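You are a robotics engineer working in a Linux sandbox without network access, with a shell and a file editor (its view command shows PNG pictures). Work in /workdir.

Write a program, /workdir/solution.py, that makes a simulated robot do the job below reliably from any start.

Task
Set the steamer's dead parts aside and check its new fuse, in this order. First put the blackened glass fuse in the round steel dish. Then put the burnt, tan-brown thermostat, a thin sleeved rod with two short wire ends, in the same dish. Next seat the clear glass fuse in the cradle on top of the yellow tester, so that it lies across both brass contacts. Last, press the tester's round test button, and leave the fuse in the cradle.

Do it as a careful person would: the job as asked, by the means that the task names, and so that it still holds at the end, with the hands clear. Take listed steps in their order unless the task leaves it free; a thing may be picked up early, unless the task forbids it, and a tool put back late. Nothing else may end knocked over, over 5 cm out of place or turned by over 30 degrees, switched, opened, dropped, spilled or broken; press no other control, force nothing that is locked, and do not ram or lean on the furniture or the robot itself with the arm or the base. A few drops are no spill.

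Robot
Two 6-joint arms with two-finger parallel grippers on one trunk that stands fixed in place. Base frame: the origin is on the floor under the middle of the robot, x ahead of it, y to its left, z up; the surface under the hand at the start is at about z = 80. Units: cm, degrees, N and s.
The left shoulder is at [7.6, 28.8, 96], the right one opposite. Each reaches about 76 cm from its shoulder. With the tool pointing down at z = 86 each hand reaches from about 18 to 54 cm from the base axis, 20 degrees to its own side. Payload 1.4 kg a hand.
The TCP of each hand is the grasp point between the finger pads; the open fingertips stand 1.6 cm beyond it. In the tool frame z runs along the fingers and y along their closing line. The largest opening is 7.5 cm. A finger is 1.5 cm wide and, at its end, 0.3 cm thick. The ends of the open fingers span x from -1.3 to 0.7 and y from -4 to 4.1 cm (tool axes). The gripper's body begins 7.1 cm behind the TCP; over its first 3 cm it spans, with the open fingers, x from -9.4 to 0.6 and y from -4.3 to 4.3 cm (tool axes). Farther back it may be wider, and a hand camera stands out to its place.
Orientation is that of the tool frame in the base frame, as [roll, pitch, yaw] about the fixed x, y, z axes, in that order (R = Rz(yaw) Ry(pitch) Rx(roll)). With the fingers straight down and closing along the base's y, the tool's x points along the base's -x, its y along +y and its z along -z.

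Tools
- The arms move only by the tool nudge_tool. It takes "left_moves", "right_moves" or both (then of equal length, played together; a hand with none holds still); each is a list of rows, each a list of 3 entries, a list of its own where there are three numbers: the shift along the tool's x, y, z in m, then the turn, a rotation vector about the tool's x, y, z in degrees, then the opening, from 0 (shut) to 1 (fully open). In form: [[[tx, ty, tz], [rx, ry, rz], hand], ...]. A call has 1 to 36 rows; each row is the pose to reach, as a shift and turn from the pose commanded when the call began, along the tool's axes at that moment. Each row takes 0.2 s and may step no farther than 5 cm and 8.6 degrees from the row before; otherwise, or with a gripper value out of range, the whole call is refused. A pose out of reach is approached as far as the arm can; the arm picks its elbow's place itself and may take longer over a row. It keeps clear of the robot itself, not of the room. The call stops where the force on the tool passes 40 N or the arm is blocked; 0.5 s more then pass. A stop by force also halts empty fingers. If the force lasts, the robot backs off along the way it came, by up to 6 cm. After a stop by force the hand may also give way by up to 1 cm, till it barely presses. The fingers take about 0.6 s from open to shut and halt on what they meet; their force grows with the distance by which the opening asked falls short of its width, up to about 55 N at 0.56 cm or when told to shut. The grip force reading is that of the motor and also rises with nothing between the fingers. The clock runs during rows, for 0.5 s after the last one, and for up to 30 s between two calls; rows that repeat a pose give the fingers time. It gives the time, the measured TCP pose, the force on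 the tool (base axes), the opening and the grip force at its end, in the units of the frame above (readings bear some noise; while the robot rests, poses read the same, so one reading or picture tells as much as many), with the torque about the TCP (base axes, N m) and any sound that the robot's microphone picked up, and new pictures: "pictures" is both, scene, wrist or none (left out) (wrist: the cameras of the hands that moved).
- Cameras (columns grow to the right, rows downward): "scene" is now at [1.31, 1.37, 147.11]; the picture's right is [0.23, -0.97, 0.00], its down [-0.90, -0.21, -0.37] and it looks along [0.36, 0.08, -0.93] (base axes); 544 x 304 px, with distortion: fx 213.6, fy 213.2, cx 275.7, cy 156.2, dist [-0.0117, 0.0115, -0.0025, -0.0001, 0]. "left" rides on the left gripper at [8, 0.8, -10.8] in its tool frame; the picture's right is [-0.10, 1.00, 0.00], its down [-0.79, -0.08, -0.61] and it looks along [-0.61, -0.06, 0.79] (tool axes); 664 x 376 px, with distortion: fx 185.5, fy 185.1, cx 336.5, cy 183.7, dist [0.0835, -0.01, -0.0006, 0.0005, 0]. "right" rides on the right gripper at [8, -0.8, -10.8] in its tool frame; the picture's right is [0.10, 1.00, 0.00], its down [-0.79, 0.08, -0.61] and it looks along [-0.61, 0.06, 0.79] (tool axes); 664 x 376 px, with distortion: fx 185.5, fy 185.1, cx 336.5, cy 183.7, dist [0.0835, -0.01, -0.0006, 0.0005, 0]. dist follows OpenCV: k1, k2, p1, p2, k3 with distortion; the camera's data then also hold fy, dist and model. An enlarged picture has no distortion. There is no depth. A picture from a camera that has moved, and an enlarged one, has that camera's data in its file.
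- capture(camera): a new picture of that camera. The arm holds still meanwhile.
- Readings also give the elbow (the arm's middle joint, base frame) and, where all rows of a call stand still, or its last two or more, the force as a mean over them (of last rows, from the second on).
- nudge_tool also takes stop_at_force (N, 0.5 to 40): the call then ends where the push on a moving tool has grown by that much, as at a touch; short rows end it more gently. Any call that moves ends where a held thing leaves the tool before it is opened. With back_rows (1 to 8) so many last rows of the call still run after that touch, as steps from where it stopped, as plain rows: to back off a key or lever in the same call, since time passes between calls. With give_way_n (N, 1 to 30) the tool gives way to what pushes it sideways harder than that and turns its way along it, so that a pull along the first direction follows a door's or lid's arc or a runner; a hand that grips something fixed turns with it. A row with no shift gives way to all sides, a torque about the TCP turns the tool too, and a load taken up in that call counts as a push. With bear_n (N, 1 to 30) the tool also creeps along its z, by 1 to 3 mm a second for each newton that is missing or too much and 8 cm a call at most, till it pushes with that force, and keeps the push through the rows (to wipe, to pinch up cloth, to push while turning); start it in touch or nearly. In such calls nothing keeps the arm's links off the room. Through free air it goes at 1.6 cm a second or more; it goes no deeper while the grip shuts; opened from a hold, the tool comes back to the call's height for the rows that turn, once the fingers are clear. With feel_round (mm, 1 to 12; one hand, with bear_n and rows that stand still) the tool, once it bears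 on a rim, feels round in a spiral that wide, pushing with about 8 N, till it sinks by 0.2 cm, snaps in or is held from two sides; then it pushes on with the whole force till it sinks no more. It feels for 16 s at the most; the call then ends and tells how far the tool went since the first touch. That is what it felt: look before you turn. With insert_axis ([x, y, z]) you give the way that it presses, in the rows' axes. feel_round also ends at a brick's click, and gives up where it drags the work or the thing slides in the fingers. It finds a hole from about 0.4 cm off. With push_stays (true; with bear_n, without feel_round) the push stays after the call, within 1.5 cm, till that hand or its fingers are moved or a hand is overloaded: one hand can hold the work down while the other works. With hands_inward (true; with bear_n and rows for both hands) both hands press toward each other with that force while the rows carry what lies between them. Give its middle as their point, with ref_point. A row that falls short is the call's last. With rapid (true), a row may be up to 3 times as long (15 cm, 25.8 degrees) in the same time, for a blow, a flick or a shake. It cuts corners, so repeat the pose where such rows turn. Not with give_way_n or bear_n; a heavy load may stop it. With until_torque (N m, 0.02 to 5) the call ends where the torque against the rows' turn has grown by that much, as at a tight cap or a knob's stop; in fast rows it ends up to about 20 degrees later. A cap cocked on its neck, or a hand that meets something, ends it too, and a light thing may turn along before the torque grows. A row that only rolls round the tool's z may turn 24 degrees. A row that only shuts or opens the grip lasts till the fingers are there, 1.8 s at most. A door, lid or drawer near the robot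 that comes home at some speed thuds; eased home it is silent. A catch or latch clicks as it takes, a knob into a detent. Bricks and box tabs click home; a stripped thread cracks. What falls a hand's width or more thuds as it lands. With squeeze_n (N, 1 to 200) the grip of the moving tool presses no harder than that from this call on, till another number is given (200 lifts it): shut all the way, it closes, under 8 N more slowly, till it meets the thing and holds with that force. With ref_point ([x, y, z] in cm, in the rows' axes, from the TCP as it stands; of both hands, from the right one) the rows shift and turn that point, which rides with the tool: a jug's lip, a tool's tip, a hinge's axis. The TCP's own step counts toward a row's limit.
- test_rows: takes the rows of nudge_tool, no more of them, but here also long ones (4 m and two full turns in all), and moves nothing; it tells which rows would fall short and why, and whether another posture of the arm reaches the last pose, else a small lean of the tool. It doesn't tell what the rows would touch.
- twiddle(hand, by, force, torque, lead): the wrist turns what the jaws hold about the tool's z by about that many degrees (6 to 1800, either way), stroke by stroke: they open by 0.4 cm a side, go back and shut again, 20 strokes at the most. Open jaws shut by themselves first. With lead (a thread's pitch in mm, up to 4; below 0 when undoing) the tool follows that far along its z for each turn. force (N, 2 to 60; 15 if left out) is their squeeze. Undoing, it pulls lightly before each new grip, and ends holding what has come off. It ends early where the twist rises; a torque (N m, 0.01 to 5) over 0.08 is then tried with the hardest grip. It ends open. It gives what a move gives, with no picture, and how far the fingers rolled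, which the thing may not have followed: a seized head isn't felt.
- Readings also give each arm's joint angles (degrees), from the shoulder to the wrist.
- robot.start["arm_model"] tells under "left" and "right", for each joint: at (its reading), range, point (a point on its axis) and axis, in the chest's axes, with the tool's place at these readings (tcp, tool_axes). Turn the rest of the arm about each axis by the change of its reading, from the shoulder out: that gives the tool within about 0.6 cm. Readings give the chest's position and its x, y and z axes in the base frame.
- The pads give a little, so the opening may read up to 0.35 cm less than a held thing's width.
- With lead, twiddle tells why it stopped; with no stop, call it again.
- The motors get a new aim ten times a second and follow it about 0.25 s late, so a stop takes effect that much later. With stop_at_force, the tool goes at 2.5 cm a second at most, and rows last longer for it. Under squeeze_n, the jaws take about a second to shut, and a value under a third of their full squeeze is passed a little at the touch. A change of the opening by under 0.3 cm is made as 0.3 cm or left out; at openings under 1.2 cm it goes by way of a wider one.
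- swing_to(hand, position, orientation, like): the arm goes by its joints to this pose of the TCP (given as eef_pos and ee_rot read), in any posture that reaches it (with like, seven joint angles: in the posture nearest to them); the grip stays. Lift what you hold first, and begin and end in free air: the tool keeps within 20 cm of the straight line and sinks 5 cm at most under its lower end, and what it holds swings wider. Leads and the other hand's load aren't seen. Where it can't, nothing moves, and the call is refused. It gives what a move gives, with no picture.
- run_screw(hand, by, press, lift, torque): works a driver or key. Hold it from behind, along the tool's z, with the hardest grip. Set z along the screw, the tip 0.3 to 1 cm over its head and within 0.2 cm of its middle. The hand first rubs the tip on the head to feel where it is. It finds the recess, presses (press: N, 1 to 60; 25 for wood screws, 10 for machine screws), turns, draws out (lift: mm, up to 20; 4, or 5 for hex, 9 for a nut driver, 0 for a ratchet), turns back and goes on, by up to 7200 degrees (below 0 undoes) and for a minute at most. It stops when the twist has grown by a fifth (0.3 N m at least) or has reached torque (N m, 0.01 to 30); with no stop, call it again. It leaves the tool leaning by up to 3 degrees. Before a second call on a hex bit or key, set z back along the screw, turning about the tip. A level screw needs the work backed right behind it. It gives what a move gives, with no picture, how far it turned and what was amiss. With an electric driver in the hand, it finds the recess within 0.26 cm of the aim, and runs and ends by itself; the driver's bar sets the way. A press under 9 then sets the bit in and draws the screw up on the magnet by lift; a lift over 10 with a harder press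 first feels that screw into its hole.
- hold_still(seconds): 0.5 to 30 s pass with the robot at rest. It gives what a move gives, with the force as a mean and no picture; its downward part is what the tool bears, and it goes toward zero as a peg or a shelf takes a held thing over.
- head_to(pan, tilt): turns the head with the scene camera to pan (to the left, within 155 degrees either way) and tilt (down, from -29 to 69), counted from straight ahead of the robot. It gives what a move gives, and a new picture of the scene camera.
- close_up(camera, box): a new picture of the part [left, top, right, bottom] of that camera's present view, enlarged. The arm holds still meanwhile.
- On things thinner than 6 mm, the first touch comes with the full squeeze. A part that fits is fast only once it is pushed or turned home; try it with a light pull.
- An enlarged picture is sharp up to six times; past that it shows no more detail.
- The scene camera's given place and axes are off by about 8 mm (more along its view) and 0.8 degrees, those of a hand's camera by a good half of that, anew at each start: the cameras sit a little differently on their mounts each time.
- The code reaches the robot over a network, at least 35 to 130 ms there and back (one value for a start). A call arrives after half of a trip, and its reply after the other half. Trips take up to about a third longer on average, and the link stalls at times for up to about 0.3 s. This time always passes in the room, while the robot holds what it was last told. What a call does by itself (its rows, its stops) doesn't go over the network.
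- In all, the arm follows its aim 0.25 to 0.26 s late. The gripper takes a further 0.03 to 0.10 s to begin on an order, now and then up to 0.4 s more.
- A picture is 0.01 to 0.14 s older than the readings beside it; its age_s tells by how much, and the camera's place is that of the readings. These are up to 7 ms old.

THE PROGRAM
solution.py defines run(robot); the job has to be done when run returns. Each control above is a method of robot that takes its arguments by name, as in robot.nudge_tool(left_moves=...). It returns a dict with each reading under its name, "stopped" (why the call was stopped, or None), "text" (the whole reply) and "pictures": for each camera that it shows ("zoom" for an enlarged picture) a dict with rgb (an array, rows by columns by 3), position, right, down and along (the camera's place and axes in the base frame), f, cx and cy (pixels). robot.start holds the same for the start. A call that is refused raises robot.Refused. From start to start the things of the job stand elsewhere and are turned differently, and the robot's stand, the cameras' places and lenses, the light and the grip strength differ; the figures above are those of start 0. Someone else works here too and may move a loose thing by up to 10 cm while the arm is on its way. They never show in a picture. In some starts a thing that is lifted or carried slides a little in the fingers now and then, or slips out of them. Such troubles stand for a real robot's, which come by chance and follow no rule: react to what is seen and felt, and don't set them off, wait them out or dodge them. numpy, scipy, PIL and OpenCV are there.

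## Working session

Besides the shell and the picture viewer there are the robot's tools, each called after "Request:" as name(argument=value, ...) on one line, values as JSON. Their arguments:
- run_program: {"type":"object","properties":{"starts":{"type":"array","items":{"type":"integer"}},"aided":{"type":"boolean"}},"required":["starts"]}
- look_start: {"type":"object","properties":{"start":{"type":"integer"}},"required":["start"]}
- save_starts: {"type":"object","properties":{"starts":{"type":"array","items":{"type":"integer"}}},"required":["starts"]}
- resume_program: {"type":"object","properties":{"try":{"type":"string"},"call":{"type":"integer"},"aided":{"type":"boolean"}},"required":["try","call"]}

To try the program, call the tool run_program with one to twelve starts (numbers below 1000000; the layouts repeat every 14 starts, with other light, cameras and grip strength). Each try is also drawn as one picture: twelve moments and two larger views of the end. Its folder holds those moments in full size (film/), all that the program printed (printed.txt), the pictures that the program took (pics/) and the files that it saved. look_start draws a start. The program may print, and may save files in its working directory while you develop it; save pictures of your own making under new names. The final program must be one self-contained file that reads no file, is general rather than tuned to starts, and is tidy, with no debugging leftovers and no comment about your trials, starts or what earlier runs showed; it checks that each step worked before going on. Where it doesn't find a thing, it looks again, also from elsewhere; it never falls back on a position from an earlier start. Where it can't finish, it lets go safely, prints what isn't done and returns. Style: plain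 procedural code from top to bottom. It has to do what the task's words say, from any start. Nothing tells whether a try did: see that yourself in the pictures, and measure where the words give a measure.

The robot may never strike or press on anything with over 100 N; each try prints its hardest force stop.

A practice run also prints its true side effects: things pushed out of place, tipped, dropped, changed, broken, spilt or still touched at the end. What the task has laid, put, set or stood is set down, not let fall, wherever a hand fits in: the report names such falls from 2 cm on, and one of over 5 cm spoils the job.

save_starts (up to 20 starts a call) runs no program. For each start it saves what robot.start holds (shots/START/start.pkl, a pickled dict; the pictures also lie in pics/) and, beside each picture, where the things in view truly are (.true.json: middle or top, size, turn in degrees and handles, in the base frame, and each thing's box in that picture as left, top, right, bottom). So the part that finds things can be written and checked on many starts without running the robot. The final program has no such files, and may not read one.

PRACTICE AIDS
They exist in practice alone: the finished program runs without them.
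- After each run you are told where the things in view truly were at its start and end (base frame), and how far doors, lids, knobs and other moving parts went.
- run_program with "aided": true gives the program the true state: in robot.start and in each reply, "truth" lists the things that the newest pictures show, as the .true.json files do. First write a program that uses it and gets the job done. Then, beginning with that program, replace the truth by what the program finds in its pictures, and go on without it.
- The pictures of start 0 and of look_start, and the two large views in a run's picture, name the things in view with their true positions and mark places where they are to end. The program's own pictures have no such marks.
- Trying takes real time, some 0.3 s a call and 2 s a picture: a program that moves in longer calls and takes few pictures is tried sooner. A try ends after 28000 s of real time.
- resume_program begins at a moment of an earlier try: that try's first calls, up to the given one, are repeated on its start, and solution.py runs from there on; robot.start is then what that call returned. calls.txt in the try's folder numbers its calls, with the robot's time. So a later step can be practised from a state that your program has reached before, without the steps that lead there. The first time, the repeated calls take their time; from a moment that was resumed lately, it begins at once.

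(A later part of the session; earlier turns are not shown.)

```bash
cd /workdir && cat src/a_head.py src/b_vision.py
```

```text
"""Set a steamer's dead parts aside in the steel dish, then seat and test its new fuse.

The head camera maps the bench. Each hand camera is calibrated on its own fingertips and each
arm on the tester's face; the hand cameras then guide every grasp and every placing.
Lengths are in cm, angles in degrees. A hand's pose is that of the middle of its fingertips' ends.
"""
from itertools import product

import cv2
import numpy as np
from scipy import ndimage
from scipy.optimize import least_squares

# The bench and the things on it.
BENCH = 80.0
BLACK, THERMOSTAT, CLEAR = "blackened fuse", "thermostat", "clear fuse"
ROD_RADIUS = 0.32
ROD_SHEEN = 0.2                             # the surface that a camera sees lies this far over the axis
CAP = 1.28                                  # from a fuse's middle to the middle of each cap
CAP_RIMS = ((-1.6, 1), (-0.95, -1), (0.95, 1), (1.6, -1))
HALF_LENGTH = {BLACK: 1.3, CLEAR: 1.3, THERMOSTAT: 3.6}
CAPS_SEEN, FUSE_SEEN = 0.42, 0.6            # scores of the caps' rims that refine, or prove, a fuse
SLEEVE_SEEN = 0.4                           # the score that proves the thermostat's sleeve
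BLACK_TINT = 0.06                           # sooty glass looks at least this much warmer than the bench
TINTS = {BLACK: (0.08, 0.18), CLEAR: (-0.05, 0.06), THERMOSTAT: (0.24, 0.42)}
DISH_RADIUS, DISH_HEIGHT = 7.4, 4.2
DISH_FLOOR_RADIUS, DISH_FLOOR = 5.9, 1.4
STEAMER_HEIGHT, MAT_MARGIN = 15.0, 3.0

# The tester. Its frame lies in the middle of the dark panel, with x toward the cradle.
PANEL = np.array([6.0, 5.0])                # half length and half width
PANEL_HEIGHT, TESTER_BORDER = 3.0, 0.5
SEAT = np.array([2.5, 0.0, 0.52])           # middle of a fuse that lies on both contacts
CRADLE_PARTS = (((0.6, 0.9), (0.95, 2.2), 0.7),     # from the seat, both ways: x from and to, y, height
                ((0.0, 0.9), (1.9, 2.2), 0.7),
                ((0.0, 0.6), (1.0, 1.9), 0.2))
BUTTON = np.array([-3.6, 0.0, 0.3])
GOOD_LAMP = np.array([-0.6, 2.7, 0.2])

# The hands.
HANDS = ("left", "right")
JOINTS = [0, 1, 3, 4, 5, 6]                 # the six real joints among the seven readings
FULL_OPENING = 7.5
TIP = np.array([0.1, 0.0, 1.6])             # middle of the fingertips' ends, from the TCP
TIP_CORNER = np.array([0.6, 0.0, -0.18])    # their rounded corner on the camera's side, from TIP
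TIP_SPACING = 0.33                          # the tips' outlines lie this much wider than the opening
PARKED = np.array([-15.0, 0.0, 105.0, -15.0, 90.0, 0.0])
READY = np.array([0.0, 10.0, 95.0, 65.0, 90.0, 0.0])
SQUEEZE = 18.0
HELD_WIDTHS = (0.36, 0.85)
GRIP_HEIGHT = 0.22
LANDING_CREEP = 0.12                        # the soft arm stretches outward by this much as it lands
PITCHES = range(-12, 37, 6)
CARRY = BENCH + 5.7
ATTEMPTS = 8
STRAIGHT_ELBOW = 22.0
ERROR_SPREAD = np.array([3.0] * 6 + [1.2, 1.2, 0.4] + [0.5] * 3)
UP = np.array([0.0, 0.0, 1.0])


# ---------------------------------------------------------------- geometry and kinematics

def rotation(vector):
    return cv2.Rodrigues(np.radians(np.asarray(vector, float)))[0]


def rotation_vector(matrix):
    return np.degrees(cv2.Rodrigues(matrix)[0].ravel())


def turn(yaw):
    return rotation([0, 0, yaw])


def heading(vector):
    return np.degrees(np.arctan2(vector[1], vector[0]))


def nearest_rotation(matrix):
    u, _, vt = np.linalg.svd(np.asarray(matrix, float))
    return u @ vt


def hand_axes(yaw, pitch=0.0, roll=0.0):
    """Fingers down beside a rod that points along yaw: pitched along the rod, rolled about it."""
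    return turn(yaw) @ rotation([roll, 0, 0]) @ rotation([0, -pitch, 0]) @ np.diag([-1.0, 1, -1])


def same_pose(first, second, tolerance):
    """Whether two frames lie within a tolerance in cm, and within three times as many degrees."""
    return (np.linalg.norm(first[0] - second[0]) < tolerance
            and np.linalg.norm(rotation_vector(first[1].T @ second[1])) < 3 * tolerance)


def read_model(start, hand):
    """The arm's kinematics as its motors see them, in the base frame."""
    given = start["arm_model"][hand]
    chest, origin = np.array(start["chest axes"]).T, np.array(start["chest position"])
    axes = np.array(given["axis"])[JOINTS] @ chest.T
    return {"at": np.array(given["at"])[JOINTS], "range": np.array(given["range"])[JOINTS],
            "points": np.array(given["point"])[JOINTS] @ chest.T + origin,
            "axes": axes / np.linalg.norm(axes, axis=1, keepdims=True),
            "end": chest @ given["tcp"] + origin,
            "end axes": nearest_rotation(chest @ np.array(given["tool_axes"]).T)}


def tip_model(model, errors):
    """The kinematics of the fingertips, given joint offsets, a base shift and a tool turn."""
    shift = errors[6:9]
    return dict(model, at=model["at"] - errors[:6], points=model["points"] + shift,
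                end=model["end"] + model["end axes"] @ TIP + shift,
                **{"end axes": model["end axes"] @ rotation(errors[9:12])})


def forward(model, q):
    """Position, axes and Jacobian of the model's end at the joint angles q."""
    turned, shift, axes, points = np.eye(3), np.zeros(3), [], []
    for axis, point, angle in zip(model["axes"], model["points"], q - model["at"]):
        axes.append(turned @ axis)
        points.append(turned @ point + shift)
        step = rotation(axis * angle)
        shift = shift + turned @ (point - step @ point)
        turned = turned @ step
    end, axes = turned @ model["end"] + shift, np.array(axes)
    jacobian = np.vstack([np.radians(np.cross(axes, end - np.array(points))).T, axes.T])
    return end, turned @ model["end axes"], jacobian


def inverse(model, position, axes, q):
    """The joint angles near q that come closest to a pose, and how far they miss it."""
    weight = np.array([1, 1, 1, 0.3, 0.3, 0.3])
    for _ in range(25):
        now, now_axes, jacobian = forward(model, q)
        miss = np.r_[position - now, rotation_vector(axes @ now_axes.T)] * weight
        if np.linalg.norm(miss) < 0.002:
            break
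        jacobian = jacobian * weight[:, None]
        step = np.linalg.solve(jacobian.T @ jacobian + 1e-4 * np.eye(6), jacobian.T @ miss)
        q = np.clip(q + step * min(1.0, 20 / (np.abs(step).max() + 1e-9)), *model["range"].T)
    return q, np.linalg.norm(miss)


# ---------------------------------------------------------------- reading pictures

def as_view(picture):
    axes = np.array([picture["right"], picture["down"], picture["along"]]).T
    return {"rgb": picture["rgb"].astype(np.float32), "position": np.array(picture["position"], float),
            "axes": nearest_rotation(axes), "f": picture["f"],
            "centre": np.array([picture["cx"], picture["cy"]])}


def seen_from(view, origin, axes):
    """The same view, with its camera's place given in another frame."""
    return dict(view, position=axes.T @ (view["position"] - origin), axes=axes.T @ view["axes"])


def project(view, points):
    local = (np.asarray(points) - view["position"]) @ view["axes"]
    return view["centre"] + view["f"] * local[..., :2] / np.maximum(local[..., 2:], 0.5)


def in_picture(view, points):
    pixels = project(view, points)
    return np.all((pixels > 2) & (pixels < np.array(view["rgb"].shape[1::-1]) - 3), axis=-1)


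def on_plane(view, pixels, height):
    rays = (np.asarray(pixels) - view["centre"]) / view["f"]
    rays = np.concatenate([rays, np.ones_like(rays[..., :1])], axis=-1) @ view["axes"].T
    return view["position"] + rays * (height - view["position"][2]) / rays[..., 2:]


def sample(view, image, points):
    pixels = project(view, points).astype(np.float32)
    return cv2.remap(image, pixels[..., 0], pixels[..., 1], cv2.INTER_LINEAR, borderMode=cv2.BORDER_REPLICATE)


def level_grid(centre, half_x, half_y, step, yaw=0.0):
    x, y = np.meshgrid(*(np.arange(-round(h / step), round(h / step) + 1) * step for h in (half_x, half_y)),
                       indexing="ij")
    return centre + np.stack([x, y, np.zeros_like(x)], axis=-1) @ turn(yaw).T


def plan(view, grid):
    """The picture as seen from straight above on a level grid."""
    pixels = project(view, grid[len(grid) // 2, grid.shape[1] // 2:][:2])
    blur = min(3.0, 0.4 * np.linalg.norm(pixels[1] - pixels[0]))
    return sample(view, cv2.GaussianBlur(view["rgb"], (0, 0), max(blur, 0.3)), grid)


def brightness(rgb):
    return np.log(rgb.mean(axis=-1) + 8)


def warmth(rgb):
    return np.log((rgb[..., 0] + 4) / (rgb[..., 2] + 4))


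def yellow(rgb):
    return np.minimum(rgb[..., 0], 1.25 * rgb[..., 1]) - rgb[..., 2]


def yellow_share(rgb):
    return np.clip((yellow(rgb) / (rgb.sum(axis=-1) + 40) - 0.1) / 0.15, 0, 1)


def find_fingertips(view):
    """The pixels at the ends of the two dark fingers, seen against a light background."""
    grey = cv2.GaussianBlur(view["rgb"].mean(axis=2), (0, 0), 0.8)
    dark, light = np.percentile(grey, [2, 60])
    labels, _ = ndimage.label(grey < 0.5 * light + 0.4 * dark)
    tips = []
    for label in set(labels[-1]) - {0}:
        rows, columns = np.nonzero(labels == label)
        top = rows.min()
        if len(rows) < 2000 or not 8 < top < len(grey) - 8:
            continue
        column = columns[rows < top + 0.008 * view["f"]].mean()
        edge = grey[top - 6:top + 7, round(column)]
        share = np.clip((edge - edge[-2:].mean()) / max(edge[:2].mean() - edge[-2:].mean(), 1), 0, 1)
        tips.append([column, top - 6.5 + share.sum()])
    return np.array(sorted(tips)) if len(tips) == 2 and light > 2 * dark else None


def match_panel(view, centre, reach, yaws):
    """The middle and yaw near centre at which a yellow border best frames a dark panel."""
    offsets = level_grid(np.zeros(3), 7, 7, 0.1)
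    outside = np.max(np.abs(offsets[..., :2]) - PANEL, axis=-1)
    kernel = ((outside > 0) & (outside < 0.6)) - 0.7 * ((outside < -0.2) & (outside > -2))
    kernel = (kernel / (kernel > 0).sum()).astype(np.float32)
    share, best = yellow_share(view["rgb"]), (-1.0, centre, 0.0)
    for yaw in yaws:
        grid = level_grid(centre, reach + 7, reach + 7, 0.1, yaw)
        scores = cv2.matchTemplate(sample(view, share, grid) * in_picture(view, grid), kernel, cv2.TM_CCORR)
        i, j = np.unravel_index(scores.argmax(), scores.shape)
        if scores[i, j] > best[0]:
            best = (scores[i, j], grid[i + 70, j + 70], yaw)
    return best


def fit_panel(view, origin, axes, level=False):
    """Refine the tester's pose on its panel's four edges; None where they aren't seen well."""
    along = np.linspace(-0.93, 0.93, 40)[:, None]
    sides = np.array([[1.0, 0, 0], [-1, 0, 0], [0, 1, 0], [0, -1, 0]])
    points = np.vstack([(side + along * np.cross(UP, side)) * np.r_[PANEL, 0] for side in sides])
    normals = np.repeat(sides, 40, axis=0)
    image = cv2.GaussianBlur(yellow(view["rgb"]), (0, 0), 0.7)
    free = np.array([0, 0, 1, 1, 1, 1] if level else [1] * 6)
    for reach in (0.9, 0.6, 0.3, 0.15):
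        local = seen_from(view, origin, axes)
        probes = points[:, None] + np.arange(-reach - 0.05, reach + 0.05, 0.01)[:, None] * normals[:, None]
        values, seen = sample(local, image, probes), in_picture(local, probes)
        rise = (values[:, 8:] - values[:, :-8]) * (seen[:, 8:] & seen[:, :-8])
        found = rise.max(axis=1) > max(5, 0.15 * np.percentile(rise.max(axis=1), 80))
        if found.sum() < 40:
            return None
        pixels = project(local, probes[np.arange(len(points)), rise.argmax(axis=1) + 4])[found]

        def misses(change):
            turned, shift = np.split(change * free, 2)
            edges = on_plane(seen_from(local, shift, rotation(turned)), pixels, 0.0)
            return np.r_[((edges - points[found]) * normals[found]).sum(axis=1), 0.004 * change]

        fit = least_squares(misses, np.zeros(6), loss="cauchy", f_scale=reach / 6)
        turned, shift = np.split(fit.x * free, 2)
        origin, axes = origin + axes @ shift, axes @ rotation(turned)
    found[found] = np.abs(fit.fun[:-6]) < (0.12 if level else 0.04)
    counts = np.sort(found.reshape(4, 40).sum(axis=1))
    return (origin, axes) if counts[1] >= 10 and counts.sum() >= 65 else None


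def facing_cradle(view, origin, axes):
    """Of the tester's two possible frames, the one whose x points to the brass contacts."""
    share, brass = yellow_share(view["rgb"]), []
    for frame in (axes, axes @ turn(180)):
        grid = level_grid(np.array([SEAT[0], 0, 0.2]), 0.6, 1.9, 0.1)
        brass.append(sample(seen_from(view, origin, frame), share, grid).mean())
    return axes if brass[0] >= brass[1] else axes @ turn(180)


def find_dish(view, centre, reach):
    """The score and the middle of the best disc of bright, colourless steel near centre."""
    grid = level_grid(np.r_[centre[:2], BENCH + DISH_HEIGHT], reach + 9, reach + 9, 0.2)
    rgb, seen = plan(view, grid), in_picture(view, grid)
    if seen.sum() < 2000:
        return 0.0, centre
    light = brightness(rgb)
    steel = np.clip((light - np.percentile(light[seen], 30) - 0.25) / 0.4, 0, 1)
    steel *= np.ptp(rgb, axis=-1) < 0.33 * rgb.max(axis=-1)
    radius = np.linalg.norm(level_grid(np.zeros(3), 9, 9, 0.2), axis=-1)
    disc, rim, ring = radius < DISH_RADIUS, np.abs(radius - DISH_RADIUS + 0.5) < 0.5, np.abs(radius - 8.3) < 0.7
    kernel = 0.6 * disc / disc.sum() + 0.4 * rim / rim.sum() - ring / ring.sum()
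    scores = cv2.matchTemplate((steel * seen).astype(np.float32), kernel.astype(np.float32), cv2.TM_CCORR)
    i, j = np.unravel_index(scores.argmax(), scores.shape)
    return scores[i, j], np.r_[grid[i + 45, j + 45, :2], BENCH]


def match_bar(image, grid, allowed, high, low, least):
    """Places and yaws at which the image is higher at all points `high` than at the points `low`."""
    step = np.linalg.norm(grid[0, 1] - grid[0, 0])
    pad = int(3.5 / step)
    padded = np.pad(cv2.GaussianBlur(image, (0, 0), 0.14 / step), pad, mode="edge")
    best, best_yaw = np.full(image.shape, -9.0), np.zeros(image.shape)
    for yaw in range(0, 180, 6):
        shifts = np.rint(np.array(high + low) @ turn(yaw)[:2, :2].T / step).astype(int) + pad
        layers = np.array([padded[i:i + image.shape[0], j:j + image.shape[1]] for i, j in shifts])
        around = layers[len(high):]
        scores = layers[:len(high)].min(axis=0) - (around.max(axis=0) + around.mean(axis=0)) / 2
        best_yaw[scores > best] = yaw
        best = np.maximum(best, scores)
    best[~allowed] = -9.0
    peaks = np.argwhere((best > least) & (best == ndimage.maximum_filter(best, int(2 / step))))
    return sorted(({"score": best[i, j], "middle": grid[i, j], "yaw": best_yaw[i, j]} for i, j in peaks),
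                  key=lambda bar: -bar["score"])[:12]


def rod_patch(view, rod):
    """A fine plan of a rod and its surroundings, with each pixel's place along and across it."""
    grid = level_grid(rod["middle"], 2.6, 1.1, 0.025, rod["yaw"])
    along, across, _ = np.moveaxis(level_grid(np.zeros(3), 2.6, 1.1, 0.025), -1, 0)
    return plan(view, grid), grid, along, across


def centred_fuse(view, rod):
    """Centre a fuse on its two caps and measure how warm its glass looks against the bench."""
    for _ in range(3):
        rgb, grid, along, across = rod_patch(view, rod)
        light, around = brightness(rgb), np.abs(across) > 0.65
        light -= np.median(light[around])
        caps = []
        for side in (-CAP, CAP):
            near = (np.abs(along - side) < 0.55) & (np.abs(across) < 0.5)
            weight = near * np.clip(light / max(np.percentile(light[near], 85), 0.05) - 0.35, 0, 0.35) + 1e-9
            caps.append(np.tensordot(weight, grid, 2) / weight.sum())
        rod = dict(rod, middle=(caps[0] + caps[1]) / 2, yaw=heading(caps[1] - caps[0]))
    glass = (np.abs(along) < 0.7) & (np.abs(across) < 0.22)
    metal = (np.abs(np.abs(along) - CAP) < 0.25) & (np.abs(across) < 0.22)
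    return dict(rod, span=np.linalg.norm(caps[1] - caps[0]), ground=np.median(rgb[around], axis=0),
                waist=np.median(light[metal]) - np.median(light[glass]),
                tint=np.median(warmth(rgb)[glass]) - np.median(warmth(rgb)[around]))


def cap_images(view):
    """The two pictures that tell a fuse's caps: their colourless sheen, and the brass that they are not."""
    return np.log(cv2.GaussianBlur(view["rgb"].min(axis=2), (0, 0), 1.0) + 15), yellow_share(view["rgb"])


def cap_scores(view, images, middles, directions):
    """For each pose of a fuse, how well the four rims of its caps lie on edges."""
    (sheen, brass), angles = images, np.radians(np.arange(-40, 41, 10))[:, None]
    middles, directions = middles[:, None], np.broadcast_to(directions, middles.shape)[:, None]
    side = np.cross(directions, view["position"] - middles)
    side /= np.linalg.norm(side, axis=-1, keepdims=True)
    arcs = middles + ROD_RADIUS * (np.cos(angles) * np.cross(side, directions) + np.sin(angles) * side)
    edges = np.tanh(np.array([sample(view, sheen, arcs + (rim + 0.06 * inward) * directions)
                              - sample(view, sheen, arcs + (rim - 0.06 * inward) * directions)
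                              for rim, inward in CAP_RIMS]) / 0.25)
    rims = np.maximum(edges.mean(axis=2), -0.35 * edges.mean(axis=2)).mean(axis=0)
    gleam = np.maximum(edges, -0.3 * edges).mean(axis=0).max(axis=1)
    brassy = np.mean([sample(view, brass, arcs + end * directions) for end in (-CAP, CAP)], axis=(0, 2))
    return 0.7 * rims + 0.3 * gleam - 0.6 * brassy


def fit_caps(view, middle, direction, reach, tilts, expected=0.0):
    """Slide and tilt a fuse until its caps fit the picture: score, slide and direction."""
    images, slides, best = cap_images(view), np.arange(-reach, reach, 0.02), (-1.0, 0.0, direction)
    side = np.cross(direction, view["position"] - middle)
    for tilt in tilts:
        axis = rotation(side / np.linalg.norm(side) * tilt) @ direction
        scores = cap_scores(view, images, middle + slides[:, None] * axis, axis)
        scores -= 0.003 * abs(tilt) + 0.12 * np.abs(slides - expected)
        if scores.max() > best[0]:
            best = (scores.max(), slides[scores.argmax()], axis)
    return best


def cradle_gaps(points):
    """How far points in the tester's frame lie beside each part of the cradle, and that part's height."""
    x, y = np.abs(points[..., 0] - SEAT[0]), np.abs(points[..., 1])
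    return [(np.maximum(np.maximum(xs[0] - x, x - xs[1]), np.maximum(ys[0] - y, y - ys[1])), height)
            for xs, ys, height in CRADLE_PARTS]


def resting_fuses(places, yaw):
    """The middles and directions of fuses that have come to rest at these places on the tester."""
    along, across = np.linspace(-1.58, 1.58, 21), np.array([-0.26, -0.13, 0, 0.13, 0.26])
    below = places[:, None, None] + along[:, None, None] * turn(yaw)[:, 0] + across[:, None] * turn(yaw)[:, 1]
    ground = np.max([(gap <= 0) * height for gap, height in cradle_gaps(below)], axis=0)
    lowest, slopes = (ground + np.sqrt(ROD_RADIUS ** 2 - across ** 2)).max(axis=2), np.arange(-0.5, 0.51, 0.025)
    heights = (lowest[:, None] - slopes[:, None] * along).max(axis=2) + 0.01 * np.abs(slopes)
    directions = turn(yaw)[:, 0] + slopes[heights.argmin(axis=1)][:, None] * UP
    return places + heights.min(axis=1)[:, None] * UP, directions / np.linalg.norm(directions, axis=1)[:, None]


def locate_fuse(views, grid, yaws, least):
    """The middle and direction of the resting fuse that best explains views of the tester, if any does."""
    images, fuse = [cap_images(view) for view in views], None
    for yaw in yaws if views else ():
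        middles, directions = resting_fuses(grid.reshape(-1, 3), yaw)
        scores = [cap_scores(view, pair, middles, directions).reshape(grid.shape[:2])
                  for view, pair in zip(views, images)]
        scores = np.mean([0.25 * one + 0.75 * ndimage.maximum_filter(one, 3) for one in scores], axis=0).ravel()
        if scores.max() > least:
            least, fuse = scores.max(), (middles[scores.argmax()], directions[scores.argmax()])
    dbg("on tester", len(views), least, fuse and (fuse[0] - SEAT, fuse[1])) #D
    return fuse


def fuse_on_cradle(views):
    return locate_fuse(views, level_grid(SEAT * [1, 1, 0], 0.8, 1.3, 0.06), range(66, 115, 4), 0.63)


def fuse_on_panel(views):
    return locate_fuse(views, level_grid(np.zeros(3), *PANEL, 0.1), range(0, 180, 6), 0.66)


def centred_sleeve(view, rod):
    """Centre the thermostat on its tan sleeve and measure the sleeve."""
    for _ in range(3):
        rgb, grid, along, across = rod_patch(view, rod)
        tan, around = cv2.GaussianBlur(yellow(rgb), (0, 0), 3), np.abs(across) > 0.75
        tan -= np.median(tan[around])
        core = (np.abs(along) < 1.0) & (np.abs(across) < 0.2)
        solid = ndimage.binary_opening(tan > 0.5 * np.median(tan[core]), np.ones((13, 13))) & ~around
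        if solid.sum() < 500:
            return dict(rod, span=0.0, tint=0.0, ground=np.zeros(3))
        points = grid[solid]
        spread, directions = np.linalg.eigh(np.cov(points.T))
        rod = dict(rod, middle=points.mean(axis=0), yaw=heading(directions[:, -1]))
    return dict(rod, span=np.sqrt(12 * spread[-1]), ground=np.median(rgb[around], axis=0),
                tint=np.median(warmth(rgb)[core]) - np.median(warmth(rgb)[around]))


def find_fuses(view, grid, allowed):
    """Pairs of bright caps with a darker tube between them, lying on the allowed part of a grid."""
    caps = [(-CAP, 0), (CAP, 0)]
    around = [(x, y) for x in (-CAP, 0, CAP) for y in (-0.8, 0.8)] + [(-2.2, 0), (2.2, 0)]
    bars = match_bar(brightness(plan(view, grid)), grid, allowed, caps, around, 0.22)
    fuses = [centred_fuse(view, bar) for bar in bars]
    return [fuse for fuse in fuses if 2.2 < fuse["span"] < 2.86 and 0.1 < fuse["waist"] < 1.4]


def find_sleeves(view, grid, allowed):
    """Tan bars of the thermostat's size, lying on the allowed part of a grid."""
    sleeve = [(x, y) for x in (-1.2, -0.4, 0.4, 1.2) for y in (-0.12, 0.12)]
    around = [(x, y) for x in (-1.2, 0, 1.2) for y in (-0.85, 0.85)] + [(-2.7, 0), (2.7, 0)]
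    tan = np.log(np.maximum(yellow(plan(view, grid)), 0) + 30)
    rods = [centred_sleeve(view, bar) for bar in match_bar(tan, grid, allowed, sleeve, around, 0.28)]
    return [rod for rod in rods if 2.7 < rod["span"] < 4.4 and 0.19 < rod["tint"] < 0.7]


def find_on_steel(view, grid, allowed, name):
    """On bright steel the thermostat shows as a long warm bar, the blackened fuse as a short dark one."""
    rgb = plan(view, grid)
    image, half, least = (warmth(rgb), 1.3, 0.15) if name == THERMOSTAT else (-np.log(rgb[..., 2] + 8), 0.7, 0.28)
    core = [(x * half, y) for x in (-1, -0.3, 0.3, 1) for y in (-0.1, 0.1)]
    around = [(x * half, y) for x in (-1, 0, 1) for y in (-0.7, 0.7)]
    return match_bar(image, grid, allowed, core, around, least)


def lamp_is_lit(view, lamp):
    """Whether the green dome near this point has a bright core."""
    red, green, blue = np.moveaxis(plan(view, level_grid(lamp, 0.75, 0.75, 0.025)), -1, 0)
    dome = ndimage.binary_opening(green > 1.3 * np.maximum(red, blue) + 4, np.ones((2, 2))).astype(np.uint8)
    if not dome.any():
        return False
    cv2.fillConvexPoly(dome, cv2.convexHull(cv2.findNonZero(dome)), 1)
    core = ndimage.binary_opening(green > 140, np.ones((11, 11)))
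    dbg("lamp", (core * dome).sum()) #D
    return (core * dome).sum() > 100


def pink_points(view, centre, half_x, half_y):
    """Places on the bench that the steamer's pink mat covers."""
    grid = level_grid(centre, half_x, half_y, 0.5)
    red, green, blue = np.moveaxis(plan(view, grid), -1, 0)
    pink = (red > 1.35 * green + 10) & (blue > 1.1 * green) & in_picture(view, grid)
    return grid[ndimage.binary_opening(pink, np.ones((4, 4)))]
```

```bash
cd /workdir && cat src/c_arm.py src/d_map.py
```

```text
# ---------------------------------------------------------------- moving and looking with one arm

def read_pose(reading, hand):
    roll, pitch, yaw = reading[hand + "_ee_rot"]
    return np.array(reading[hand + "_eef_pos"]), turn(yaw) @ rotation([0, pitch, 0]) @ rotation([roll, 0, 0])


def new_arm(robot, hand):
    motors, lens = read_model(robot.start, hand), robot.start["pictures"][hand]
    mount = seen_from(as_view(lens), *read_pose(robot.start, hand))
    arm = {"robot": robot, "hand": hand, "motors": motors, "tips": tip_model(motors, np.zeros(12)),
           "lens": lens, "mount": mount, "camera": mount["position"] - TIP, "calibrated": False,
           "opening": FULL_OPENING, "pitch": 0, "clicked": False}
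    note(arm, robot.start)
    return arm


def note(arm, reading):
    """Take over the arm's joint angles and grip width from a reply, and whether a click was heard."""
    hand = arm["hand"]
    joints = np.array(reading[hand + "_joint angles"])[JOINTS]
    arm["q"] = inverse(arm["motors"], *read_pose(reading, hand), joints)[0]
    arm["width"] = reading[hand + "_grip_width"]
    arm["clicked"] |= "click" in str(reading.get("heard", ""))
    arm["force"] = np.array(reading[hand + "_ft_force"]) #D


def tip_pose(arm):
    return forward(arm["tips"], arm["q"])[:2]


def azimuth(arm, position):
    return heading(position - arm["tips"]["points"][0])


def solve(arm, position, axes, margin=4.0):
    """Joint angles for a pose of the fingertips, with room to every joint's limit; else None."""
    model = arm["tips"]
    seed = np.array([azimuth(arm, position) * np.sign(model["axes"][0][2]), 45, 65, 60, 90, 0])
    q, miss = inverse(model, position, axes, seed)
    low, high = model["range"].T
    roomy = np.all(q > low + margin) and np.all(q < high - margin) and q[2] > STRAIGHT_ELBOW + margin
    return q if miss < 0.02 and roomy else None


def path(arm, start, goal, step, straight=True):
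    """Motor poses from one set of joint angles to another, a row apart."""
    motors = arm["motors"]
    first, last = (forward(arm["tips"], q)[0] for q in (start, goal))
    count = 1
    while True:
        poses = []
        for share in np.linspace(0, 1, count + 1):
            q = start + share * (goal - start)
            for _ in range(2 if straight else 0):
                position, _, jacobian = forward(arm["tips"], q)
                miss = first + share * (last - first) - position
                q = np.clip(q + np.linalg.pinv(jacobian[:3], 0.05) @ miss, *motors["range"].T)
            poses.append(forward(motors, q)[:2])
        excess = max(max(np.linalg.norm(b[0] - a[0]) / step, np.linalg.norm(rotation_vector(a[1].T @ b[1])) / 7)
                     for a, b in zip(poses, poses[1:]))
        if excess <= 1 or count > 150:
            return poses
        count = max(count + 1, int(count * excess))


def play(arm, poses, **options):
    """Go through motor poses, as steps from the first one. Tells why the arm was stopped, if it was."""
    for first in range(0, len(poses) - 1, 36):
        start, start_axes = poses[first]
        rows = [[(start_axes.T @ (position - start) / 100).tolist(),
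                 rotation_vector(start_axes.T @ axes).tolist(), arm["opening"] / FULL_OPENING]
                for position, axes in poses[first + 1:first + 37]]
        reading = arm["robot"].nudge_tool(**{arm["hand"] + "_moves": rows}, **options)
        note(arm, reading)
        dbg_move(arm, reading) #D
        if reading["stopped"]:
            return reading["stopped"]
    return None


def move(arm, position, axes, step=3.0, **options):
    """Take the fingertips straight to a nearby pose."""
    goal = inverse(arm["tips"], position, axes, arm["q"])[0]
    return play(arm, path(arm, arm["q"], goal, step), **options)


def lower(arm, target, axes, height=None):
    """Sink toward a target in short steps, which keep the joints' friction steady, and steer on the way.

    Stops at a height over the target or, without one, where the soft arm bears lightly on something.
    Tells whether it got there.
    """
    lag, stalled = 0.0, 0.0
    for _ in range(40):
        position, now = tip_pose(arm)
        above = position[2] - target[2]
        if above < (-1.2 if height is None else height + 0.15):
            return True
        if lag > (1.0 if above < 0.25 else 1.5):
            return height is None
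        landing = above < 1.1
        step = np.clip(0.2 * above, 0.3, 1.0)
        steer = (target - position)[:2] * (0.0 if max(lag, stalled / 3) > 0.45 else 0.6 if above < 3 else 0.85)
        askew = np.linalg.norm(rotation_vector(axes @ now.T)) > 1.5 and not landing
        if stalled > 2.5 or move(arm, position + np.r_[steer, -step], axes if askew else now):
            break
        short = step - position[2] + tip_pose(arm)[0][2]
        lag = max(lag + short, 0.0) if landing else 0.0
        stalled = stalled + short if short > 0.7 * step else 0.0
    dbg("lower gave up", stalled, lag) #D
    return False


def push_down(arm, depth):
    """Order the hand straight down by this much."""
    position, axes = tip_pose(arm)
    move(arm, position - depth * UP, axes, 0.6)


def set_fingers(arm, opening, **options):
    arm["opening"] = opening
    play(arm, [forward(arm["motors"], arm["q"])[:2]] * 4, **options)


def rise(arm, height):
    """Take the fingertips straight up to at least this height."""
    for _ in range(4):
        position, axes = tip_pose(arm)
        if position[2] > height - 0.3:
            return
        move(arm, np.r_[position[:2], height], axes, 2.0)
    if tip_pose(arm)[0][2] < height - 1.5:
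        raise RuntimeError(f"the {arm['hand']} arm cannot rise")


def lift(arm, height):
    """Rise by this much, at first in short steps that steer against the joints' sideways drift."""
    start = tip_pose(arm)[0]
    for _ in range(10):
        position, axes = tip_pose(arm)
        if position[2] > start[2] + 0.7 or move(arm, position + np.r_[0.9 * (start - position)[:2], 0.45], axes):
            break
    rise(arm, start[2] + height)


def swing(arm, q):
    play(arm, path(arm, arm["q"], q, 4.0, straight=False))


def is_parked(arm):
    return tip_pose(arm)[0][2] > BENCH + 28


def park(arm):
    """Hold the hand up at its own side, out of the head's view and of the other arm's way."""
    if not is_parked(arm):
        rise(arm, BENCH + 9)
        if tip_pose(arm)[0][2] < BENCH + 18:
            play(arm, path(arm, arm["q"], READY, 4.0))
    if np.abs(arm["q"] - PARKED).max() > 4:
        swing(arm, PARKED)


def enlarge(robot, camera, lens, direction, times):
    """A close-up of a camera's view around a direction given in the camera's axes."""
    ray = direction[:2] / max(direction[2], 0.45 * np.linalg.norm(direction))
    spread = ray @ ray
    middle = [lens["cx"], lens["cy"]] + lens["f"] * ray * (1 + lens["dist"][0] * spread + lens["dist"][1] * spread ** 2)
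    size = np.array(lens["rgb"].shape[1::-1])
    corner = np.clip(middle - size / times / 2, 0, size - size / times)
    box = np.r_[corner, corner + size / times].astype(int).tolist()
    return as_view(robot.close_up(camera=camera, box=box)["pictures"]["zoom"])


def look(arm, target, times):
    """A close-up from the hand's camera around a point, with the camera's calibrated place."""
    mount, (position, axes) = arm["mount"], tip_pose(arm)
    direction = mount["axes"].T @ (axes.T @ (target - position) - arm["camera"])
    view = enlarge(arm["robot"], arm["hand"], arm["lens"], direction, times)
    axes = view["axes"] @ mount["axes"].T
    arm["q"] = inverse(arm["motors"], view["position"] - axes @ mount["position"], axes, arm["q"])[0]
    position, axes = tip_pose(arm)
    view.update(position=position + axes @ arm["camera"], axes=axes @ mount["axes"], tips=position)
    dbg_view(arm["hand"], view, target) #D
    return view


def calibrate_camera(arm):
    """Find where the camera sits on the hand, from the open fingertips seen against the wall."""
    arm["opening"] = FULL_OPENING
    for change in ([0, 0, 0, 0, 0, 0], [0, 0, 0, -12, 0, 0], [12, 0, 0, -6, 0, 0], [-12, 0, 0, -6, 0, 0]):
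        swing(arm, PARKED + change)
        position, axes = tip_pose(arm)
        view = look(arm, position + axes @ TIP_CORNER, 4)
        tips = find_fingertips(view)
        if tips is None:
            continue
        rays = on_plane(dict(view, position=np.zeros(3), axes=arm["mount"]["axes"]), tips, 1.0)
        apart = rays[1] - rays[0]
        camera = TIP_CORNER - rays.mean(axis=0) * (arm["width"] + TIP_SPACING) / apart[1]
        dbg("camera", arm["hand"], camera - arm["camera"], np.degrees(apart[0] / apart[1])) #D
        if np.linalg.norm(camera - arm["camera"]) < 1.5 and abs(apart[0]) < 0.03 * apart[1]:
            arm["camera"] = camera
            return


# ---------------------------------------------------------------- the map of the bench

def head_look(job, target, times):
    head = job["head"]
    direction = np.array([head["right"], head["down"], head["along"]]) @ (target - head["position"])
    view = enlarge(job["robot"], "scene", head, direction, times)
    dbg_view("scene", view, target) #D
    return view


def distance_to_tester(job, points):
    origin, axes = job["tester"]
    local = (points - origin) @ axes
    beyond = np.concatenate([np.abs(local[..., :2]) - PANEL - TESTER_BORDER, local[..., 2:]], axis=-1)
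    return np.linalg.norm(np.maximum(beyond, 0), axis=-1) + np.minimum(beyond.max(axis=-1), 0)


def distance_to_dish(job, points):
    """How far points lie outside the dish, taken as a solid that widens toward its rim."""
    local = points - job["dish"]
    radius = np.interp(local[..., 2], [0, DISH_HEIGHT], [DISH_FLOOR_RADIUS, DISH_RADIUS])
    return np.maximum(np.linalg.norm(local[..., :2], axis=-1) - radius, local[..., 2] - DISH_HEIGHT)


def in_sight(job, eye, points):
    """Which points on the bench can be seen from a place, with neither tester nor dish before them."""
    rays = (eye - points) / (eye[2] - points[..., 2:])
    way = np.array([points + height * rays for height in np.arange(0, DISH_HEIGHT, 0.75)])
    return np.minimum(distance_to_tester(job, way), distance_to_dish(job, way)).min(axis=0) > 0.25


def rods_in(job, view, centre, half_x, half_y):
    """The thermostat and the fuses that a view shows around centre, the likeliest first."""
    grid = level_grid(centre + ROD_SHEEN * UP, half_x, half_y, 0.1)
    allowed = in_picture(view, grid) & in_sight(job, view["position"], grid)
    sleeves = [dict(rod, name=THERMOSTAT) for rod in find_sleeves(view, grid, allowed)]
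    fuses = [dict(rod, name=BLACK if rod["tint"] > BLACK_TINT else CLEAR)
             for rod in find_fuses(view, grid, allowed) if -0.15 < rod["tint"] < 0.35
             and all(distance_to_rod(sleeve, rod["middle"]) > 0.5 for sleeve in sleeves)]
    rods = [dict(rod, middle=rod["middle"] - ROD_SHEEN * UP) for rod in sleeves + fuses]
    return sorted(rods, key=lambda rod: -rod["score"])


def distance_to_rod(rod, points):
    local = (points - rod["middle"]) @ turn(rod["yaw"])
    local[..., 0] = np.maximum(np.abs(local[..., 0]) - HALF_LENGTH[rod["name"]], 0)
    return np.linalg.norm(local, axis=-1) - ROD_RADIUS


def map_tester(job, views, centres):
    matches = [match_panel(view, centre + PANEL_HEIGHT * UP, 18, range(0, 180, 6))
               for view, centre in zip(views, centres)]
    score, middle, yaw = max(matches, key=lambda match: match[0])
    view = head_look(job, middle, 6)
    pose = fit_panel(view, middle, turn(yaw), level=True) if score > 0.35 else None
    dbg("tester", score, pose and (pose[0], heading(pose[1][:, 0]))) #D
    if pose is None:
        return None
    return on_plane(view, project(view, pose[0]), BENCH + PANEL_HEIGHT), facing_cradle(view, *pose)


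def map_dish(job, views, centres):
    _, middle = max((find_dish(view, centre, 18) for view, centre in zip(views, centres)),
                    key=lambda match: match[0])
    score, middle = find_dish(head_look(job, middle + 2 * UP, 3.5), middle, 4)
    dbg("dish", score, middle) #D
    return middle if score > 0.45 else None


def map_rods(job, views, centres):
    sighted, rods = [], []
    for view, centre in zip(views, centres):
        for rod in rods_in(job, view, centre + ROD_RADIUS * UP, 24, 17):
            if all(np.linalg.norm(rod["middle"] - other["middle"]) > 1 for other in sighted):
                sighted.append(rod)
    for rod in sorted(sighted, key=lambda rod: -rod["score"])[:6]:
        for closer in rods_in(job, head_look(job, rod["middle"], 6), rod["middle"], 3.5, 3.5):
            if all(np.linalg.norm(closer["middle"] - other["middle"]) > 1 for other in rods):
                rods.append(closer)
    dbg("rods", *map(dbg_rod, rods)) #D
    return sorted(rods, key=lambda rod: -rod["score"])


def survey(job):
    """With both arms parked, map the tester, the dish, the steamer's mat and the loose parts."""
    for arm in job["arms"].values():
        park(arm)
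    for pan, tilt, x in ((0, 60, 44), (8, 52, 54), (-8, 66, 34)):
        job["head"] = job["robot"].head_to(pan=pan, tilt=tilt)["pictures"]["scene"]
        centres = [np.array([x, y, BENCH]) for y in (28, -2, -32)]
        views = [head_look(job, centre, 2.8) for centre in centres]
        tester, dish = map_tester(job, views, centres), map_dish(job, views, centres)
        if tester is not None and dish is not None:
            mat = np.vstack([pink_points(view, centre + [8, 0, 0], 24, 17) for view, centre in zip(views, centres)])
            job.update(tester=tester, dish=dish, mat=mat)
            dbg("mat", len(mat) and (mat.min(axis=0), mat.max(axis=0))) #D
            job["rods"] = map_rods(job, views, centres)
            return
    raise RuntimeError("the tester or the dish is nowhere to be seen")


# ---------------------------------------------------------------- planning clear motions

def hand_outline(opening):
    """Points on the outside of the fingers, the gripper's body and the camera, from the tips."""
    points = []
    for height in (0, 0.5, 1, 1.5, 2, 2.5, 3, 3.5, 4.2, 5.5, 7):
        thickness = 0.3 + 0.13 * height + 0.23 * max(height - 3, 0)
        for x in np.linspace(0.6, -0.5 - 0.8 * height, 4):
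            points += [(x, side * (opening / 2 + out), -height) for side in (-1, 1) for out in (0, thickness)]
    points += [(x, y, -8.7) for x in (-9.6, -6, -3, 0.6) for y in (-6.5, -3, 0, 3, 6.5)]
    points += [(x, y, -9.9) for x in (5.5, 10.5) for y in (-2.5, 2.5)]
    return np.array(points)


def distance_to_steamer(job, points):
    """The steamer is taken to fill the space over its mat, but for a margin along the front edge."""
    if len(job["mat"]) == 0:
        return np.full(len(points), np.inf)
    low, high = job["mat"].min(axis=0), job["mat"].max(axis=0)
    return np.max([low[0] + MAT_MARGIN - points[:, 0], low[1] - points[:, 1], points[:, 1] - high[1],
                   points[:, 2] - BENCH - STEAMER_HEIGHT], axis=0)


def travel(job, arm, position, axes, height):
    """Go up to a height, across, and down to a pose. Tells whether the arm got through."""
    goal = solve(arm, position, axes, 0.0)
    if goal is None:
        return False
    for other in job["arms"].values():
        if other is not arm:
            park(other)
    if is_parked(arm):
        swing(arm, READY)
    outline = hand_outline(arm["opening"]) + TIP
    for height in height + np.arange(0, 12, 2):
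        ends = [inverse(arm["tips"], np.r_[p[:2], max(p[2], height)], a, q)[0]
                for (p, a), q in ((tip_pose(arm), arm["q"]), ((position, axes), goal))]
        if min(distance_to_steamer(job, p + outline @ a.T).min() for p, a in path(arm, *ends, 4.0)) > 0:
            break
    rise(arm, height)
    if play(arm, path(arm, arm["q"], ends[1], 3.0)):
        return False
    return position[2] > height - 0.5 or not move(arm, position, axes)


def hover(job, arm, target, twist, distance):
    """Go where the hand's camera has a target in clear view, just ahead of the fingertips."""
    outward = azimuth(arm, target)
    for lean in range(6, 50, 4):
        axes = rotation(turn(outward) @ [0, -lean, 0]) @ hand_axes(outward + twist)
        position = target - axes @ (arm["camera"] + distance * np.array([-0.2, 0, 0.98]))
        position[2] = max(position[2], BENCH + 8)
        clear = distance_to_steamer(job, position + hand_outline(arm["opening"]) @ axes.T).min() > 0
        if clear and solve(arm, position, axes) is not None:
            return travel(job, arm, position, axes, BENCH + 8)
    return False


def see_tester(job, arm, reach):
    """The tester's pose as this arm sees it from where it is, or None."""
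    origin, axes = job["tester"]
    distance = np.linalg.norm(tip_pose(arm)[0] + tip_pose(arm)[1] @ arm["camera"] - origin)
    view = look(arm, origin, np.clip(distance / 12, 1.3, 2.5))
    turns = range(-9, 10, 3) if reach < 6 else range(-45, 46, 5)
    score, middle, yaw = match_panel(view, origin, reach, heading(axes[:, 0]) + np.array(turns))
    pose = fit_panel(view, middle, turn(yaw)) if score > 0.15 else None
    dbg("see tester", score, pose and (pose[0] - origin, rotation_vector(pose[1] @ axes.T))) #D
    return pose


def calibrate_arm(job, arm):
    """Fit the arm's joint offsets to three views of the tester. Tells whether they agree."""
    origin, axes = job["tester"]
    sights = []

    def misses(errors):
        model, rows = tip_model(arm["motors"], errors), []
        for q, true_position, true_axes in sights:
            position, hand, _ = forward(model, q)
            rows += [(position - true_position) / 0.1, rotation_vector(hand @ true_axes.T) / 0.3]
        return np.r_[np.concatenate(rows), errors / ERROR_SPREAD]

    arm["opening"] = 0.0
    for twist, distance in ((0, 20), (55, 19), (-55, 19), (-25, 23), (25, 23)):
        seen = see_tester(job, arm, 5) if hover(job, arm, origin, twist, distance) else None
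        if seen is None:
            continue
        (position, hand), correction = tip_pose(arm), axes @ seen[1].T
        sights.append((arm["q"], origin + correction @ (position - seen[0]), correction @ hand))
        fit = least_squares(misses, np.zeros(12))
        dbg("calibration", arm["hand"], fit.x, np.abs(fit.fun[:-12]).max()) #D
        if np.abs(fit.fun).max() > 8:
            break
        arm["tips"] = tip_model(arm["motors"], fit.x)
        if len(sights) == 3:
            return True
    return False


def prepare(job, arm):
    """Calibrate an arm, anew if the head then finds that the tester was moved meanwhile."""
    dbg_tag("cal") #D
    for _ in range(4):
        before = job["tester"]
        agreed = calibrate_arm(job, arm)
        survey(job)
        if agreed and same_pose(before, job["tester"], 0.5):
            arm["calibrated"] = True
            return
        arm["tips"] = tip_model(arm["motors"], np.zeros(12))
    raise RuntimeError(f"the {arm['hand']} arm cannot be calibrated")


def plan_grasp(job, arm, rod, pitch_costs):
    """The best way to take a rod that the arm can reach, that keeps the hand clear and the rod in view."""
    others = [other for other in job["rods"] if np.linalg.norm(other["middle"] - rod["middle"]) > 0.8
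              and other["name"] != rod["name"]]
    foot, options = rod["middle"] - ROD_RADIUS * UP, []
    body = level_grid(rod["middle"], 1.8, 0.3, 0.3, rod["yaw"])
    outlines = {opening: hand_outline(opening) for opening in (2.2, 1.7, 1.3)}
    for flip, pitch, roll, opening in product((0, 180), pitch_costs, range(-20, 21, 5), outlines):
        axes = hand_axes(rod["yaw"] + flip, pitch, roll)
        points = foot + 0.15 * UP + outlines[opening] @ axes.T
        gaps = [distance_to_steamer(job, points), distance_to_dish(job, points), distance_to_tester(job, points)]
        room = min(gap.min() for gap in gaps + [distance_to_rod(other, points) for other in others])
        cost = pitch_costs[pitch] + 0.1 * abs(pitch - 12) + 0.012 * opening * roll ** 2 + 3 * (2.2 - opening)
        cost += 25 * max(0.9 - room, 0) ** 2 + abs((rod["yaw"] + flip - azimuth(arm, foot) + 180) % 360 - 180) / 90
        cost += 0.05 * np.linalg.norm((foot - arm["tips"]["points"][0])[:2])
        if room > -0.2 and in_sight(job, foot + 3 * UP + axes @ arm["camera"], body).all():
            options.append({"cost": cost, "flip": flip, "pitch": pitch, "roll": roll, "opening": opening,
                            "axes": axes, "room": room})
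    reachable = {}
    for option in sorted(options, key=lambda option: option["cost"]):
        key = option["flip"], option["pitch"], option["roll"]
        if key not in reachable:
            reachable[key] = all(solve(arm, foot + height * UP, option["axes"], 5.0) is not None for height in (0, 6))
        if reachable[key]:
            dbg("grasp", arm["hand"], {k: round(float(v), 2) for k, v in option.items() if k != "axes"}) #D
            return option
    return None
```

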